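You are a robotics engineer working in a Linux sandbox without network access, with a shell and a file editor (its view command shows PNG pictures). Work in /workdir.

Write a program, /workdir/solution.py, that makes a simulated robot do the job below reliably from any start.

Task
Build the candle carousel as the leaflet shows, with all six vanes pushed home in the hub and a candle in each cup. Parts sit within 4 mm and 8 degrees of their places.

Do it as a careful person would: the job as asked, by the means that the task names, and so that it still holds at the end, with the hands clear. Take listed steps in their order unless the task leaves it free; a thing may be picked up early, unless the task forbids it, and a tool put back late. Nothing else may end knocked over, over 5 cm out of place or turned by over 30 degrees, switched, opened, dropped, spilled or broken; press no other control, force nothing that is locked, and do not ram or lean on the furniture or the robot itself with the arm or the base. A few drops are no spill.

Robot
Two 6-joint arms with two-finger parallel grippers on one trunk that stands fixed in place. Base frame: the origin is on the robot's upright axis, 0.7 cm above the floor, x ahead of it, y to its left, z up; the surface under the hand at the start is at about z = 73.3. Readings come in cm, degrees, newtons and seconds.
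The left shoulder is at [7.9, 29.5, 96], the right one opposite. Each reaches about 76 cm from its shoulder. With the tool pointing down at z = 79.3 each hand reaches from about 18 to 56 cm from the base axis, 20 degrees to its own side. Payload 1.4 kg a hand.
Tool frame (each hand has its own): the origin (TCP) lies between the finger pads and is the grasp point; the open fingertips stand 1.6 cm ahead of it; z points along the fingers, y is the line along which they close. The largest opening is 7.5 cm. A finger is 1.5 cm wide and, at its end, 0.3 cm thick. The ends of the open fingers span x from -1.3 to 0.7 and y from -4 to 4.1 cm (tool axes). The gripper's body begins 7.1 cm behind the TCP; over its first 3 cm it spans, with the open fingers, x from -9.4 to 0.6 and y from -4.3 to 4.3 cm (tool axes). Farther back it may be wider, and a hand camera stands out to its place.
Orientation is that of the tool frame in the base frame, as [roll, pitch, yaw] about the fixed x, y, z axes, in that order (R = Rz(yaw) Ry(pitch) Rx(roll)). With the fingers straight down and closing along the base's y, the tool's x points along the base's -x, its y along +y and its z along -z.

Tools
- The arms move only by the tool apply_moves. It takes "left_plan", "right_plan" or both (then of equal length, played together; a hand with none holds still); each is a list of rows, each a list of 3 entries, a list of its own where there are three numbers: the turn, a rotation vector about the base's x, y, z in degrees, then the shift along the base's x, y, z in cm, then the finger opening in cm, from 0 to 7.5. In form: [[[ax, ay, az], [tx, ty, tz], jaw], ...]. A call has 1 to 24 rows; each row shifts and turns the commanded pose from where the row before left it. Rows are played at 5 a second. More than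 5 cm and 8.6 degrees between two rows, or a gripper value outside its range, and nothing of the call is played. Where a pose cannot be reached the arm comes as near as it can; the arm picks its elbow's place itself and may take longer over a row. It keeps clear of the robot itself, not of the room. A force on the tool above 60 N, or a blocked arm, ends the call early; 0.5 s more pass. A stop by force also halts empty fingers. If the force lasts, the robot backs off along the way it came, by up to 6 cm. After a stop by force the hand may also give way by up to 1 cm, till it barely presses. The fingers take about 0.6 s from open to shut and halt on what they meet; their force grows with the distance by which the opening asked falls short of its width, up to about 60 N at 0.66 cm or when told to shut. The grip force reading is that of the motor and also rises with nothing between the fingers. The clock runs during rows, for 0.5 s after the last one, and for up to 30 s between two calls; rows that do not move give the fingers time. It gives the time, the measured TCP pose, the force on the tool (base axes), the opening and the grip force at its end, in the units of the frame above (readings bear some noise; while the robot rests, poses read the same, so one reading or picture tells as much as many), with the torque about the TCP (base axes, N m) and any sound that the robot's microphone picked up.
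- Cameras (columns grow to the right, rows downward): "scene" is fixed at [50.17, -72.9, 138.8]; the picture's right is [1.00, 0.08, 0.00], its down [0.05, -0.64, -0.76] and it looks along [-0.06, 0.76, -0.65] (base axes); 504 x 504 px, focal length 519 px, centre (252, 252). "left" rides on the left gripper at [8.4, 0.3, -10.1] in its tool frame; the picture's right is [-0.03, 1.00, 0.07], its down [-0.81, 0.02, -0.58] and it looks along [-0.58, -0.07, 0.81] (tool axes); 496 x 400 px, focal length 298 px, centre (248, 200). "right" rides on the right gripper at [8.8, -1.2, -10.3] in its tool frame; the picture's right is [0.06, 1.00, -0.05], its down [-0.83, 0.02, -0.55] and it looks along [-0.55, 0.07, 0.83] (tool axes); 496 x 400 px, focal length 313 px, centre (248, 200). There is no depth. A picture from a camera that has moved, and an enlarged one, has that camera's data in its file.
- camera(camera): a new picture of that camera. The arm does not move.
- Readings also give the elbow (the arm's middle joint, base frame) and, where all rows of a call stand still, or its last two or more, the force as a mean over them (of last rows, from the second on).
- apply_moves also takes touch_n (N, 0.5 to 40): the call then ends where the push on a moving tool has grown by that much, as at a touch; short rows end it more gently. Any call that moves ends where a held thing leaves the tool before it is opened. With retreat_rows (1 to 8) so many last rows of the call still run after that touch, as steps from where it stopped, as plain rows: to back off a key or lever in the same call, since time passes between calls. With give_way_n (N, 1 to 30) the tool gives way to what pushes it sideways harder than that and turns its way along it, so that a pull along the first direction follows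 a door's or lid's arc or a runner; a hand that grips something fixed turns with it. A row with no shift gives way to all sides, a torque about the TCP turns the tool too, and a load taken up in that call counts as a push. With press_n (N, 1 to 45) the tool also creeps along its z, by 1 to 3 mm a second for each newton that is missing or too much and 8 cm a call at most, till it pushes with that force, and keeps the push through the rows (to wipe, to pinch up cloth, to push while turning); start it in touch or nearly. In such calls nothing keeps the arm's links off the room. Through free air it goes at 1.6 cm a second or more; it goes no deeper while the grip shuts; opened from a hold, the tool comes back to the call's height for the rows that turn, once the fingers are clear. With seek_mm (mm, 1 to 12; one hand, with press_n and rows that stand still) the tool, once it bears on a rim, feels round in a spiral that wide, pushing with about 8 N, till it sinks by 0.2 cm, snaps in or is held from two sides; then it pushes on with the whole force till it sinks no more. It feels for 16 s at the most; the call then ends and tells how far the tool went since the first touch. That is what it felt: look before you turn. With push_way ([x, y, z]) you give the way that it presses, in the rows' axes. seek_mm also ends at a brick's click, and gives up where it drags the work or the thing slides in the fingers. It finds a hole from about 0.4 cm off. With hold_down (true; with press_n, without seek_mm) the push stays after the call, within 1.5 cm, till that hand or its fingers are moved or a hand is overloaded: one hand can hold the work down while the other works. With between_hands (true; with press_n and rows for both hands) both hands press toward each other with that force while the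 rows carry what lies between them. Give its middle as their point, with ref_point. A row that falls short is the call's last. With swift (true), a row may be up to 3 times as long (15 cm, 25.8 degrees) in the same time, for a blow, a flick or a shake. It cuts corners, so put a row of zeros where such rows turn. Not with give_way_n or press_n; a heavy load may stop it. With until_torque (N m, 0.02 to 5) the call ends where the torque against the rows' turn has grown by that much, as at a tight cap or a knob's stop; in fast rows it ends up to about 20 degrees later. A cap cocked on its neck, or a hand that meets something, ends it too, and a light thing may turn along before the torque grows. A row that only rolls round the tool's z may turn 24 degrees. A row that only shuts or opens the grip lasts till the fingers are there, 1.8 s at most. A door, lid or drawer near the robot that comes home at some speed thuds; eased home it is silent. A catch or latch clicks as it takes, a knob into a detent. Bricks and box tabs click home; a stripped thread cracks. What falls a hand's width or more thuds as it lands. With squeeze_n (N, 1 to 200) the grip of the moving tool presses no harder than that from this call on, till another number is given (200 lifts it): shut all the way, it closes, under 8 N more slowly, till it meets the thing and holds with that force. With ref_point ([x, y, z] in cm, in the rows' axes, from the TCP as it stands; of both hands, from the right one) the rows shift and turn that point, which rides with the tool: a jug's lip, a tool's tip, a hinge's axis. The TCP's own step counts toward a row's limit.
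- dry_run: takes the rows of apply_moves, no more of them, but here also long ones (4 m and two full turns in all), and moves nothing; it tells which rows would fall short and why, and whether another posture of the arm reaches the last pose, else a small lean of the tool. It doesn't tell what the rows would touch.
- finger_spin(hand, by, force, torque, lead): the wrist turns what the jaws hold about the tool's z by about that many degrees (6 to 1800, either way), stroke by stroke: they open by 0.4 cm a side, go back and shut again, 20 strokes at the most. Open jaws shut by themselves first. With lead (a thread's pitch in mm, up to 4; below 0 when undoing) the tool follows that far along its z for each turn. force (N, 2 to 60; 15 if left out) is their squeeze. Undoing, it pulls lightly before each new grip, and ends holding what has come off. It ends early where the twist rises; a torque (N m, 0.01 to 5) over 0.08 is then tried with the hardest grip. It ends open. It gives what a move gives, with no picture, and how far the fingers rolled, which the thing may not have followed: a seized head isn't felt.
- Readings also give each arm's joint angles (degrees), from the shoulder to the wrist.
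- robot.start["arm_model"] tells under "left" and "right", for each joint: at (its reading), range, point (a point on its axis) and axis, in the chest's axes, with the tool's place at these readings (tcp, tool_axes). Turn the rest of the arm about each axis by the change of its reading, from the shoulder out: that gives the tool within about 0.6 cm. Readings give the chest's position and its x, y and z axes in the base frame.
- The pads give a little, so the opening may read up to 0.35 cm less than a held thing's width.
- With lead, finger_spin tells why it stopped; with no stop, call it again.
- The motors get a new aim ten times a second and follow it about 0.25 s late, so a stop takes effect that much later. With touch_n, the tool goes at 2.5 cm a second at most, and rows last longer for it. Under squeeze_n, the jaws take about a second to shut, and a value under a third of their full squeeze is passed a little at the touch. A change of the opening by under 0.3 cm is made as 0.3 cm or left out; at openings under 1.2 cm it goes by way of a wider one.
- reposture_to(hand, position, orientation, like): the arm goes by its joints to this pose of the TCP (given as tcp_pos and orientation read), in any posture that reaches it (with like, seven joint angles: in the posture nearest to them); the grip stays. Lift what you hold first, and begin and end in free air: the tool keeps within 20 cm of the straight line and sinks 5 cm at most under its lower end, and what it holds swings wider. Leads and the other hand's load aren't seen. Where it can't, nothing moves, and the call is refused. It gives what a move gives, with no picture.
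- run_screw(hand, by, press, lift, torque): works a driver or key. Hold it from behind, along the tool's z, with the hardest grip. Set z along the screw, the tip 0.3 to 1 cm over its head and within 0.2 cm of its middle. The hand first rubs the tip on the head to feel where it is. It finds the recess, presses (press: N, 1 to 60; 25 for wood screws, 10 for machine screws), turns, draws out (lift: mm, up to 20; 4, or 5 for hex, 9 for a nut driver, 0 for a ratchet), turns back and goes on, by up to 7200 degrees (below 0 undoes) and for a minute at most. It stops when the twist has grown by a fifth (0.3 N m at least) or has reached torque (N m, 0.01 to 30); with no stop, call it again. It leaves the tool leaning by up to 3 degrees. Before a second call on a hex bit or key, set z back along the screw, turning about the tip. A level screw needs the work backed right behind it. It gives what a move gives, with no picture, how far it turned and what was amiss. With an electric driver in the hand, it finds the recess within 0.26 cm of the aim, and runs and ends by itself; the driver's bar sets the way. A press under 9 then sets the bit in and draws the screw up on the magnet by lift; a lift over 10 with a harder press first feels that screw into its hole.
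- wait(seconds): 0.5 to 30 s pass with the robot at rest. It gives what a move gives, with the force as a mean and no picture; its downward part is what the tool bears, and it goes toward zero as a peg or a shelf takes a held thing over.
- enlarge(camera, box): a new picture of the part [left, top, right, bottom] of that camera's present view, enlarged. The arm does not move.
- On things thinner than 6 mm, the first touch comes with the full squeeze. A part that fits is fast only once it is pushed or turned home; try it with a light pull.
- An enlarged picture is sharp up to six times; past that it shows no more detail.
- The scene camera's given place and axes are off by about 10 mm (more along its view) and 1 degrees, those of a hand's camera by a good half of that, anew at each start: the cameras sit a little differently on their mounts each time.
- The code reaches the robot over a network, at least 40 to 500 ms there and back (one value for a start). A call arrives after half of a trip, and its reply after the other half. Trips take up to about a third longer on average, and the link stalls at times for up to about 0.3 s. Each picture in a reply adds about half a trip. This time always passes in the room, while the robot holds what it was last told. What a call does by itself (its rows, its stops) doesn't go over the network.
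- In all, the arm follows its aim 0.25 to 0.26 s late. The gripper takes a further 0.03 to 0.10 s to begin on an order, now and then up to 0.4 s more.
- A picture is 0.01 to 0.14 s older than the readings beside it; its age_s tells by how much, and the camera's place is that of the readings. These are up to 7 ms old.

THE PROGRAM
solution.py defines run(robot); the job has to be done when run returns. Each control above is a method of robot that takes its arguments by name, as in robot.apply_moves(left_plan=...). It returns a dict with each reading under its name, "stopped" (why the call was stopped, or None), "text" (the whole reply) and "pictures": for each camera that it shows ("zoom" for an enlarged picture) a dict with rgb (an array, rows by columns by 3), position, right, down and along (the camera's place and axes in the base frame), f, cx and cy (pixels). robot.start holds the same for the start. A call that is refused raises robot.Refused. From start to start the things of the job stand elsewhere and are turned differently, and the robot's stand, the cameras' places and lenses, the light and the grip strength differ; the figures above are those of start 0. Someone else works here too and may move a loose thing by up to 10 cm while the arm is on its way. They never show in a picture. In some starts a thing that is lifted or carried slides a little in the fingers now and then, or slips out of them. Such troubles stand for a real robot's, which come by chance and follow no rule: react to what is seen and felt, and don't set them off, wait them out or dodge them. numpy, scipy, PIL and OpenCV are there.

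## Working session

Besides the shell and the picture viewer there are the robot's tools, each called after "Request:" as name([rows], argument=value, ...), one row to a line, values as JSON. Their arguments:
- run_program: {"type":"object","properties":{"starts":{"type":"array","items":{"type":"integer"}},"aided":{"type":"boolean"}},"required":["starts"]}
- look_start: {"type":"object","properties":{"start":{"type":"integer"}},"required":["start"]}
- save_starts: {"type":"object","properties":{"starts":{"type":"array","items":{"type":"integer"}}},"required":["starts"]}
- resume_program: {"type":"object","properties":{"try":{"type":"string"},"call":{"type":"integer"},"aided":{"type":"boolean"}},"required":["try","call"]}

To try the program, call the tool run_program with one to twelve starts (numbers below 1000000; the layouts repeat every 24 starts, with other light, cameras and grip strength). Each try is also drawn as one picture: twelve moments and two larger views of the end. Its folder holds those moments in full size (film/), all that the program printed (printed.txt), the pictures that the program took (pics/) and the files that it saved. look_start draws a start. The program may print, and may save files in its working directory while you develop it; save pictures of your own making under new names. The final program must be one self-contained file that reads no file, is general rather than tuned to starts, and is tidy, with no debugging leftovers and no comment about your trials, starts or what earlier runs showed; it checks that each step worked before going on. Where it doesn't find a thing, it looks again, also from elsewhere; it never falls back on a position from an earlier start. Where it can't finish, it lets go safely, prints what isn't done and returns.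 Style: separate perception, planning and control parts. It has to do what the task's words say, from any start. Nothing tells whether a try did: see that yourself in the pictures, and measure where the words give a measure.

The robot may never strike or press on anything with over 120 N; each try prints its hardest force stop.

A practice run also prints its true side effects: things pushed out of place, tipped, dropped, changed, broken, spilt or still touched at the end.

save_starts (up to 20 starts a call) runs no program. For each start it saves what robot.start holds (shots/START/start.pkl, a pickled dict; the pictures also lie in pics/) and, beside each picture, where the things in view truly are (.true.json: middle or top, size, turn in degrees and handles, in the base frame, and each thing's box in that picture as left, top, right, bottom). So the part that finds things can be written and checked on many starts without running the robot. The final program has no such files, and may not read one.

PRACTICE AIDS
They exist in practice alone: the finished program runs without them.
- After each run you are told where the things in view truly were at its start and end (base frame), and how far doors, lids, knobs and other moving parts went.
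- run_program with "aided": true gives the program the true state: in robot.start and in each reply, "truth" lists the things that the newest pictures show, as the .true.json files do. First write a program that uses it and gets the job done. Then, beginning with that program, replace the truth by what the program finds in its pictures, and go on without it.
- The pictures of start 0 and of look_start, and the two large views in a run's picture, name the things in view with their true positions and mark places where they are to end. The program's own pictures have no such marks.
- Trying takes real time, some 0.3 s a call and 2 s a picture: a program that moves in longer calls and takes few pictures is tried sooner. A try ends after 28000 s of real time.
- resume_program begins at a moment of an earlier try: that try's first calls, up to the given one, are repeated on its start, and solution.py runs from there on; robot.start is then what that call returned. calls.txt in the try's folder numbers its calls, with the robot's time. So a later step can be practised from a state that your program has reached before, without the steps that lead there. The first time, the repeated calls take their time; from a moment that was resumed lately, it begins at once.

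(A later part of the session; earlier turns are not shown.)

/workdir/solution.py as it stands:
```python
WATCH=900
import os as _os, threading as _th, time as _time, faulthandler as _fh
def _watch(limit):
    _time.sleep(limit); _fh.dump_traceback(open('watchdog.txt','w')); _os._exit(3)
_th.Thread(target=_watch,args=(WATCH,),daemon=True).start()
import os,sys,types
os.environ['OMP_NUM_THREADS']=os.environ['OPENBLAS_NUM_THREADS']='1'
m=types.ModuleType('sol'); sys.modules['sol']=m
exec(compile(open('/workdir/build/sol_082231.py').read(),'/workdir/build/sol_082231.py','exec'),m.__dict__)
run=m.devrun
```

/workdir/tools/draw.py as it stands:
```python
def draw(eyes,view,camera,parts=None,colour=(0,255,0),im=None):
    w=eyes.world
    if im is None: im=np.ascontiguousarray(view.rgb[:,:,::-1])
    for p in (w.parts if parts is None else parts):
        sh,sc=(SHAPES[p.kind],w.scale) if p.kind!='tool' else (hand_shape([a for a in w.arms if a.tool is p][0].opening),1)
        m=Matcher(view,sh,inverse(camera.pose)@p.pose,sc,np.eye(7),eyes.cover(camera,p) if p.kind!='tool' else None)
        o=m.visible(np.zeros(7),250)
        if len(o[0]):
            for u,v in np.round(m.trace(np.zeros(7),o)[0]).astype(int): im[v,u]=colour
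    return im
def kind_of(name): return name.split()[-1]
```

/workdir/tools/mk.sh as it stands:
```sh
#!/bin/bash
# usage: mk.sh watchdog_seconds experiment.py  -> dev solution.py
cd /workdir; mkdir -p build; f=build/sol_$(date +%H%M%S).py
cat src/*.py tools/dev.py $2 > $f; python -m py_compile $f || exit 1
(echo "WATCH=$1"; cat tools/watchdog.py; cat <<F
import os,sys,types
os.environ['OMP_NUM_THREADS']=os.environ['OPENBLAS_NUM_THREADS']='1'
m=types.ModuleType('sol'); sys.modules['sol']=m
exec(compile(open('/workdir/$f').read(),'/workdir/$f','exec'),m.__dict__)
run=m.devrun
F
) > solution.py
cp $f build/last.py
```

View /workdir/start0/pics/000_scene.png

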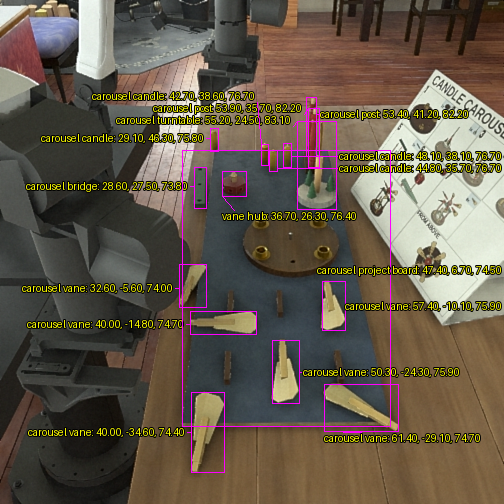

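```bash
cd /workdir; ls runs; ls runs/023_start5 runs/023_start5/film; tail -60 runs/023_start5/log.txt | cut -c1-260; ls build | tail -8
```

```text
002_start1
004_start1
005_start0
006_start0
006_start1
006_start2
006_start3
007_start7
008_start10
008_start4
008_start7
009_start10
009_start4
009_start7
010_start7
011_start2
011_start7
012_start7
013_start7
014_start7
015_start5
015_start7
015_start8
016_start5
017_start5
018_start5
019_start5
020_start5
021_start5
022_start5
023_start5
runs/023_start5:
calls.txt
ck
film
film.png
log.txt
o
pics
printed.txt
solution.py

runs/023_start5/film:
00_508s.png
01_508s.png
02_508s.png
03_537s.png
04_537s.png
05_537s.png
06_537s.png
07_537s.png
08_537s.png
09_548s.png
10_548s.png
11_548s.png
354 2s 50  -- 14a 14a 10a  --  --  --  --  --
354 3s 60  -- 40  16a 16a 40   --  --  --  --
354 5s 70  -- 20a 36  22a 40   --  --  --  --
354 7s 80  -- 20a 20a 40  40  40  40   --  --
354 9s 90  --  -- 26  40  40  40  40   --  --
354 9s 40 (-45, 90)
355 11s    grip 3.5 3.47 0.0
356 14s    glide left 1 [ 44.67   0.59 101.48] q [-25.  42.  45.  78. -47.  67.] err [-0.03 -0.18  0.22 -0.2  -0.01  0.02]
358 25s    glide left 3 [ 44.     0.6  100.12] q [-33.  12. 135. -53. -10.   1.] err [ 0.02 -0.38  0.21 -0.26 -0.27 -0.12]
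359 26s     see left hub True q0.85 n237 s11 [ 0.18  0.35  0.17 -0.36 -0.3   0.66]
360 27s     see right hub True q0.91 n127 s2 [ 0.02 -0.02  0.07 -0.11 -0.07 -0.36]
361 30s    glide left 1 [43.83  0.48 97.86] q [-33.  16. 137. -59. -11.   2.] err [ 0.1  -0.3   0.32 -0.43  0.15 -0.19]
362 30s     see left hub True q0.91 n217 s0 [-0.   -0.01  0.02 -0.   -0.01  0.  ]
363 31s     see right hub True q0.90 n119 s1 [-0.   -0.01  0.05  0.05 -0.04 -0.07]
365 34s    steer 2 True 1.1->1.3 [-0.06  0.12 -0.07 -0.15  0.12  0.19]
366 37s    grip 0 1.46 55.5
367 41s    grip 0 0.98 34.9
368 42s     see left hub True q0.88 n216 s0 [ 0.02  0.02  0.01 -0.28 -0.24  0.37]
368 42s     see left vane True q0.84 n134 s8 [ 0.07 -0.03 -0.06 -0.62 -0.12  0.37]
369 43s     see right hub True q0.95 n131 s1 [ 0.   -0.01 -0.02  0.24  0.14 -0.25]
369 43s     see right vane True q0.91 n154 s2 [ 0.01  0.01 -0.02  0.04 -0.02  0.15]
369 43s [ 1.09 -0.    0.05]
369 43s CHECKPOINT regripped scale 1.0221
371 50s     see right hub True q0.96 n130 s2 [-0.08  0.27  0.37 -0.27  0.71 -0.57]
371 50s     see right vane True q0.91 n154 s0 [ 0.01  0.   -0.04  0.05  0.07  0.26]
372 51s     see left hub True q0.89 n216 s4 [-0.36  0.11  0.05  0.17 -0.87 -0.77]
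372 51s     see left vane True q0.85 n132 s4 [ 0.01 -0.03 -0.02 -0.72  0.07 -0.05]
372 51s F 6 [ 0.98 -0.03  0.01] [-0.89 -0.3  -0.55] holder [0.13 0.06 0.03] [2.8, 5.1, 0.5] [-4.6, -4.9, -0.1]
374 59s     see right hub True q0.95 n133 s0 [-0.04  0.06  0.18 -0.25  0.43 -0.24]
374 59s     see right vane True q0.90 n154 s0 [ 0.01  0.01 -0.01 -0.07  0.15  0.28]
375 60s     see left hub True q0.87 n216 s3 [-0.38  0.09 -0.07  0.47 -0.54 -0.68]
375 60s     see left vane True q0.82 n133 s1 [-0.01 -0.02 -0.02 -0.26 -0.14 -0.13]
375 60s F 12 [ 0.98 -0.04  0.  ] [-1.02 -0.72 -0.7 ] holder [0.1  0.05 0.02] [8.4, 8.7, 0.5] [-10.7, -10.5, -1.2]
377 69s     see right hub True q0.95 n132 s1 [-0.03  0.16  0.25 -0.52  0.44 -0.42]
377 69s     see right vane True q0.88 n154 s0 [ 0.   -0.01  0.01  0.03  0.1   0.11]
378 70s     see left hub True q0.87 n216 s2 [-0.27  0.11 -0.05  0.25 -0.5  -0.66]
378 70s     see left vane True q0.83 n134 s4 [ 0.   -0.01 -0.   -0.7   0.2   0.05]
378 70s F 16 [ 0.98 -0.03 -0.01] [-0.7  -1.08 -0.61] holder [0.12 0.11 0.03] [13.4, 12.7, 0.5] [-16.2, -16.7, -1.1]
380 78s     see right hub True q0.94 n129 s1 [-0.04  0.08 -0.28 -1.17 -0.82 -0.17]
380 78s     see right vane True q0.90 n148 s0 [ 0.    0.02 -0.01 -0.1   0.06  0.14]
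381 79s     see left hub True q0.85 n216 s3 [-0.34  0.03 -0.07  0.53 -0.5  -0.04]
381 79s     see left vane True q0.80 n119 s8 [ 0.1  -0.04 -0.03  0.2  -0.62 -0.78]
381 79s F 20 [ 0.3  -0.03 -0.06] [-0.89 -2.28  0.14] holder [-0.17 -0.24  0.07] [16.2, 15.6, -0.3] [-16.6, -16.5, -0.7]
382 84s   TEXT stopped in row 4 (right hand): the arm was blocked; the commanded pose is now the measured one ['stops so far: 1', 'stopped in row 4 (right hand): the arm was blocked; the commanded pose is now the measured one']
382 84s Traceback (most recent call last):
  File "/workdir/build/sol_081907.py", line 1698, in devrun
    try: experiment(robot)
         ~~~~~~~~~~^^^^^^^
  File "/workdir/build/sol_081907.py", line 1728, in experiment
    sr.play(sr.pushing(place(max(0,left-.2)-0.04*f)@inverse(v.local),tip,f*way,1.2),(sl,sl.pushing(shift(*-0.04*f*way)@TL,hg.pinch,-f*way,1.2)))
    ~~~~~~~^^^^^^^^^^^^^^^^^^^^^^^^^^^^^^^^^^^^^^^^^^^^^^^^^^^^^^^^^^^^^^^^^^^^^^^^^^^^^^^^^^^^^^^^^^^^^^^^^^^^^^^^^^^^^^^^^^^^^^^^^^^^^^^^^^^^^
  File "/workdir/build/sol_081907.py", line 1379, in play
    raise Trouble(f"the {self.arm.side} arm was stopped on its way")
sol.Trouble: the right arm was stopped on its way

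382 84s END cpu 4 wait 73
sol_074511.py
sol_074927.py
sol_075246.py
sol_075308.py
sol_080425.py
sol_081348.py
sol_081907.py
sol_082231.py
```

```bash
cd /workdir; tools/mk.sh 700 /tmp/exp.py; timeout 100 python tools/mock.py /workdir/build/last.py 2>&1 | tail -3; cat solution.py | head -8
```

```text
AttributeError: 'Mock' object has no attribute 'start'

rows 0 pics 0
WATCH=700
import os as _os, threading as _th, time as _time, faulthandler as _fh
def _watch(limit):
    _time.sleep(limit); _fh.dump_traceback(open('watchdog.txt','w')); _os._exit(3)
_th.Thread(target=_watch,args=(WATCH,),daemon=True).start()
import os,sys,types
os.environ['OMP_NUM_THREADS']=os.environ['OPENBLAS_NUM_THREADS']='1'
m=types.ModuleType('sol'); sys.modules['sol']=m
```

Request:
run_program(starts=[5], aided=true)

```text
start 5: the program ran to its end; ended at 115 s after 65 calls; force stops 0; side effects: none; picture: runs/024_start5/film.png
truly, at the start (base frame, cm): carousel turntable middle [46.9, 18.3, 85.4], turned -168.0 degrees; carousel post middle [49.3, 36.3, 84.4], turned -168.0 degrees; carousel post middle [49.7, 30.4, 84.4], turned -115.0 degrees; carousel bridge middle [30.1, 4.9, 76.4], turned 94.0 degrees; vane hub middle [35.2, 18.2, 78.3], turned 178.0 degrees; carousel vane middle [29.7, -17.2, 76.5], turned -84.0 degrees; carousel vane middle [25.2, -3.4, 75.7], turned 83.0 degrees; carousel vane middle [49.0, -16.7, 76.5], turned 107.0 degrees; carousel vane middle [31.6, -32.0, 76.6], turned -60.0 degrees; carousel vane middle [39.5, -36.1, 76.5], turned -84.0 degrees; carousel vane middle [52.6, -35.9, 77.5], turned -92.0 degrees; carousel candle middle [29.5, 42.0, 77.7], turned 107.0 degrees; carousel candle middle [52.3, 38.3, 78.6], turned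 -155.0 degrees; carousel candle middle [27.3, 15.8, 78.6], turned -37.0 degrees; carousel candle middle [53.9, 28.1, 78.6], turned -73.0 degrees; carousel project board middle [41.8, -0.2, 76.2], turned -86.0 degrees
truly, at the end (base frame, cm): carousel turntable middle [46.9, 18.3, 85.4], turned -168.0 degrees; carousel post middle [49.7, 30.4, 84.4], turned -115.0 degrees; carousel bridge middle [30.1, 4.9, 76.4], turned 94.0 degrees; vane hub middle [35.2, 18.2, 78.3], turned 178.0 degrees; carousel vane middle [29.7, -17.2, 76.5], turned -84.0 degrees; carousel vane middle [25.2, -3.4, 75.7], turned 83.0 degrees; carousel vane middle [49.0, -16.7, 76.5], turned 107.0 degrees; carousel vane middle [31.6, -32.0, 76.6], turned -60.0 degrees; carousel vane middle [39.5, -36.1, 76.5], turned -84.0 degrees; carousel vane middle [52.6, -35.9, 77.5], turned -92.0 degrees; carousel candle middle [29.5, 42.0, 77.7], turned 107.0 degrees; carousel candle middle [52.3, 38.3, 78.6], turned -155.0 degrees; carousel candle middle [27.3, 15.8, 78.6], turned -37.0 degrees; carousel base middle [44.7, 0.0, 77.5], turned -86.0 degrees; carousel project board middle [41.8, -0.2, 76.2], turned -86.0 degrees; carousel leaflet middle [71.4, 10.0, 88.2], turned -83.0 degrees
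```

```bash
cd /workdir; cut -c1-330 runs/024_start5/log.txt
```

```text
2 6s    glide left 1 [ 44.3   -0.23 109.67] q [-20.  15. 109. -30. -55. -60.] err [-0.2  -0.19 -0.28 -0.21 -0.05 -0.21]
4 10s    glide right 1 [ 42.55  -5.08 110.86] q [ 17.  -0. 108.   1.  57. -16.] err [-0.13 -0.13  0.12 -0.38  0.24  0.22]
5 12s    glide right 1 [ 44.1   -0.15 109.3 ] q [ 24.   7. 104.  -4.  50. -12.] err [ 0.6   0.05 -0.37 -1.53 -0.36  0.22]
6 13s    grip 0 1.62 55.7
6 13s facing
7 15s 15.0 [-3.  1. -1. -2.  2. -0.] 2.5cm 2deg F14 [ 4.  0. -0. -1.  7.  2.] 5.0cm 11deg F14 [ 0.1  0.  -0. ] [-0.6  0.7  0.1]
9 18s 20.0 [-4.  1. -1. -2.  3. -0.] 3.3cm 2deg F19 [ 5.  0. -0. -1.  9.  2.] 6.7cm 14deg F17 [0.1 0.  0. ] [-0.6  0.8  0.1]
11 20s 25.0 [-5.  1. -1. -3.  4. -0.] 4.0cm 3deg F24 [ 7.  0. -0. -2. 12.  3.] 8.4cm 18deg F22 [0.1 0.  0. ] [-0.7  0.9  0.2]
13 23s 30.0 [-6.  2. -1. -3.  4. -0.] 4.8cm 3deg F28 [ 8.  0. -0. -2. 14.  3.] 10.0cm 21deg F27 [ 0.1 -0.   0.1] [-0.8  1.1  0.2]
15 25s 35.0 [-7.  2. -2. -4.  5. -0.] 5.5cm 4deg F33 [ 9.  0. -0. -2. 16.  4.] 11.5cm 25deg F31 [ 0.  -0.1  0.1] [-0.9  1.2  0.3]
17 28s 40.0 [-8.  2. -2. -4.  6. -0.] 6.3cm 4deg F37 [11.  0. -1. -2. 18.  4.] 13.0cm 28deg F34 [ 0.  -0.1  0.1] [-1.   1.4  0.4]
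19 30s 45.0 [-9.  2. -2. -5.  7. -0.] 7.0cm 5deg F43 [12.  0. -1. -2. 20.  4.] 14.6cm 32deg F39 [-0.  -0.1  0.1] [-1.   1.5  0.5]
21 33s 50.0 [-10.   3.  -2.  -5.   8.   0.] 7.8cm 5deg F47 [13.  0. -1. -2. 22.  5.] 16.1cm 35deg F43 [-0.  -0.1  0.1] [-1.1  1.7  0.5]
23 35s 55.0 [-11.   3.  -3.  -6.   9.  -0.] 8.5cm 6deg F51 [15.  0. -1. -2. 24.  5.] 17.5cm 38deg F47 [-0.1 -0.2  0.1] [-1.2  1.8  0.6]
25 38s    grip 5 5.03 0.1
26 40s    glide right 1 [ 41.98  -6.86 111.17] q [ 14.  -2. 110.   3.  60. -17.] err [-0.25 -0.   -0.38  0.68 -0.01 -0.23]
27 41s    glide left 1 [ 44.13  -0.34 110.08] q [-20.  15. 109. -30. -55. -60.] err [-0.    0.41 -0.28  0.09 -0.15  0.09]
28 42s    glide right 1 [ 42.75  -5.19 110.8 ] q [ 17.   0. 108.   0.  57. -15.] err [-0.13 -0.43 -0.08  0.62  0.04 -0.38]
29 43s    glide right 1 [ 44.1    0.07 109.5 ] q [ 24.   7. 104.  -5.  50. -12.] err [ 0.4  -0.05 -0.37 -0.63 -0.46 -0.18]
30 45s    grip 0 1.55 56.2
30 45s pulling
31 47s 15.0 [ 3. -1.  1.  1. -3. -0.] 1.9cm 1deg F14 [-4. -0. -0.  1. -7. -2.] 5.7cm 12deg F14 [ 0.3  0.3 -0. ] [ 0.2 -0.2 -0.1]
33 49s 20.0 [ 4. -1.  1.  2. -3. -0.] 2.6cm 2deg F18 [ -6.  -0.   0.   1. -10.  -3.] 7.7cm 16deg F18 [ 0.3  0.4 -0.1] [ 0.3 -0.4 -0.2]
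35 52s 25.0 [ 5. -1.  1.  2. -4. -0.] 3.4cm 2deg F21 [ -7.  -0.   0.   1. -13.  -3.] 9.7cm 20deg F22 [ 0.4  0.4 -0. ] [ 0.4 -0.5 -0.2]
37 54s 30.0 [ 6. -2.  1.  3. -4. -1.] 4.2cm 3deg F27 [ -9.  -0.   0.   1. -16.  -3.] 11.6cm 24deg F27 [ 0.4  0.4 -0.1] [ 0.6 -0.7 -0.3]
39 56s 35.0 [ 0. -1.  0.  1.  0.  0.] 0.5cm 1deg F4 [-0.  0. -0. -1. -0. -0.] 0.9cm 2deg F3 [ 2.3  5.6 -0.8] [ 11.6 -14.8  -1.5]
41 58s 40.0 [ 0. -1.  1.  1.  1.  0.] 0.5cm 1deg F6 [-0.  0. -1. -1. -0. -0.] 1.0cm 2deg F4 [ 2.9  6.6 -1. ] [ 13.5 -19.3  -1. ]
43 60s 45.0 [ 0. -1.  1.  1.  1.  1.] 0.5cm 1deg F4 [-0.  1. -1. -1. -0. -0.] 1.0cm 2deg F6 [ 4.   7.9 -1.2] [ 14.4 -22.6  -0.7]
45 62s 50.0 [ 0. -1.  1.  0.  0.  1.] 0.5cm 1deg F5 [-0.  1. -1. -1. -0. -1.] 0.9cm 2deg F6 [ 5.6  9.7 -1.6] [ 15.  -25.6  -0.1]
47 64s 55.0 [ 0. -1.  1.  0.  1.  0.] 0.5cm 1deg F4 [-0.  1. -1. -1. -1. -0.] 0.9cm 1deg F6 [ 8.2 12.5 -2. ] [ 15.4 -28.4   0.4]
49 67s    grip 5 4.96 0.0
50 68s    glide right 1 [ 42.18  -7.03 111.27] q [ 14.  -2. 109.   3.  59. -18.] err [-0.05 -0.   -0.08  0.38  0.39 -0.13]
51 69s    glide left 1 [ 44.11  -0.42 109.86] q [-20.  15. 109. -30. -55. -60.] err [ 0.1   0.01 -0.28 -0.01 -0.15  0.19]
52 70s    glide right 1 [ 42.81  -5.3  110.99] q [ 16.  -0. 108.  -0.  57. -16.] err [ 0.07 -0.33  0.02  0.72 -0.16 -0.18]
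53 72s    glide right 1 [ 43.99   0.22 109.74] q [ 24.   7. 104.  -4.  50. -12.] err [ 0.1   0.15 -0.07 -1.03 -0.26  0.32]
54 73s    grip 0 1.85 55.4
54 73s across
55 75s 15.0 [ -1.  -1.   1.   3. -12.  -2.] 4.6cm 13deg F13 [ -4.   1.  -1.  -5. -13.  -4.] 8.3cm 19deg F12 [-0.1 -0.   0. ] [ 0.3 -0.3 -0.1]
57 78s 20.0 [ -1.  -2.   1.   4. -15.  -3.] 6.1cm 18deg F17 [ -6.   1.  -1.  -7. -18.  -5.] 11.1cm 26deg F18 [-0.2 -0.   0. ] [ 0.5 -0.5 -0.2]
59 80s 25.0 [ -1.  -2.   2.   5. -19.  -3.] 7.6cm 22deg F22 [ -7.   1.  -2.  -9. -22.  -6.] 13.9cm 32deg F23 [-0.2 -0.   0.1] [ 0.7 -0.6 -0.2]
61 83s 30.0 [ -2.  -3.   2.   6. -23.  -4.] 9.1cm 26deg F27 [ -8.   2.  -2. -10. -27.  -7.] 16.6cm 38deg F27 [-0.3 -0.   0.1] [ 0.9 -0.8 -0.2]
62 84s   TEXT stopped in row 4 (right hand): the arm was blocked (hand on the other arm); the commanded pose is now the measured one ['stops so far: 1', 'stopped in row 4 (right hand): the arm was blocked (hand on the other arm); the commanded pose is now the measured one']
62 84s 32.5 [ -2.  -3.   2.   7. -25.  -4.] 9.9cm 29deg F4 [ -9.   2.  -2. -11. -29.  -8.] 18.2cm 42deg F3 [0.1 0.  0.1] [ 0.5 -0.3 -0.1]
63 86s   TEXT None ['stops so far: 1']
64 87s   TEXT None ['stops so far: 1']
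64 87s    grip 5 5.0 0.0
65 89s   TEXT None ['stops so far: 1']
65 89s    glide right 1 [ 42.71  -7.85 110.72] q [ 12.  -2. 109.   5.  59. -19.] err [ 1.15 -0.6   0.42 -1.52  0.49  1.37]
65 89s END cpu 1 wait 89
```

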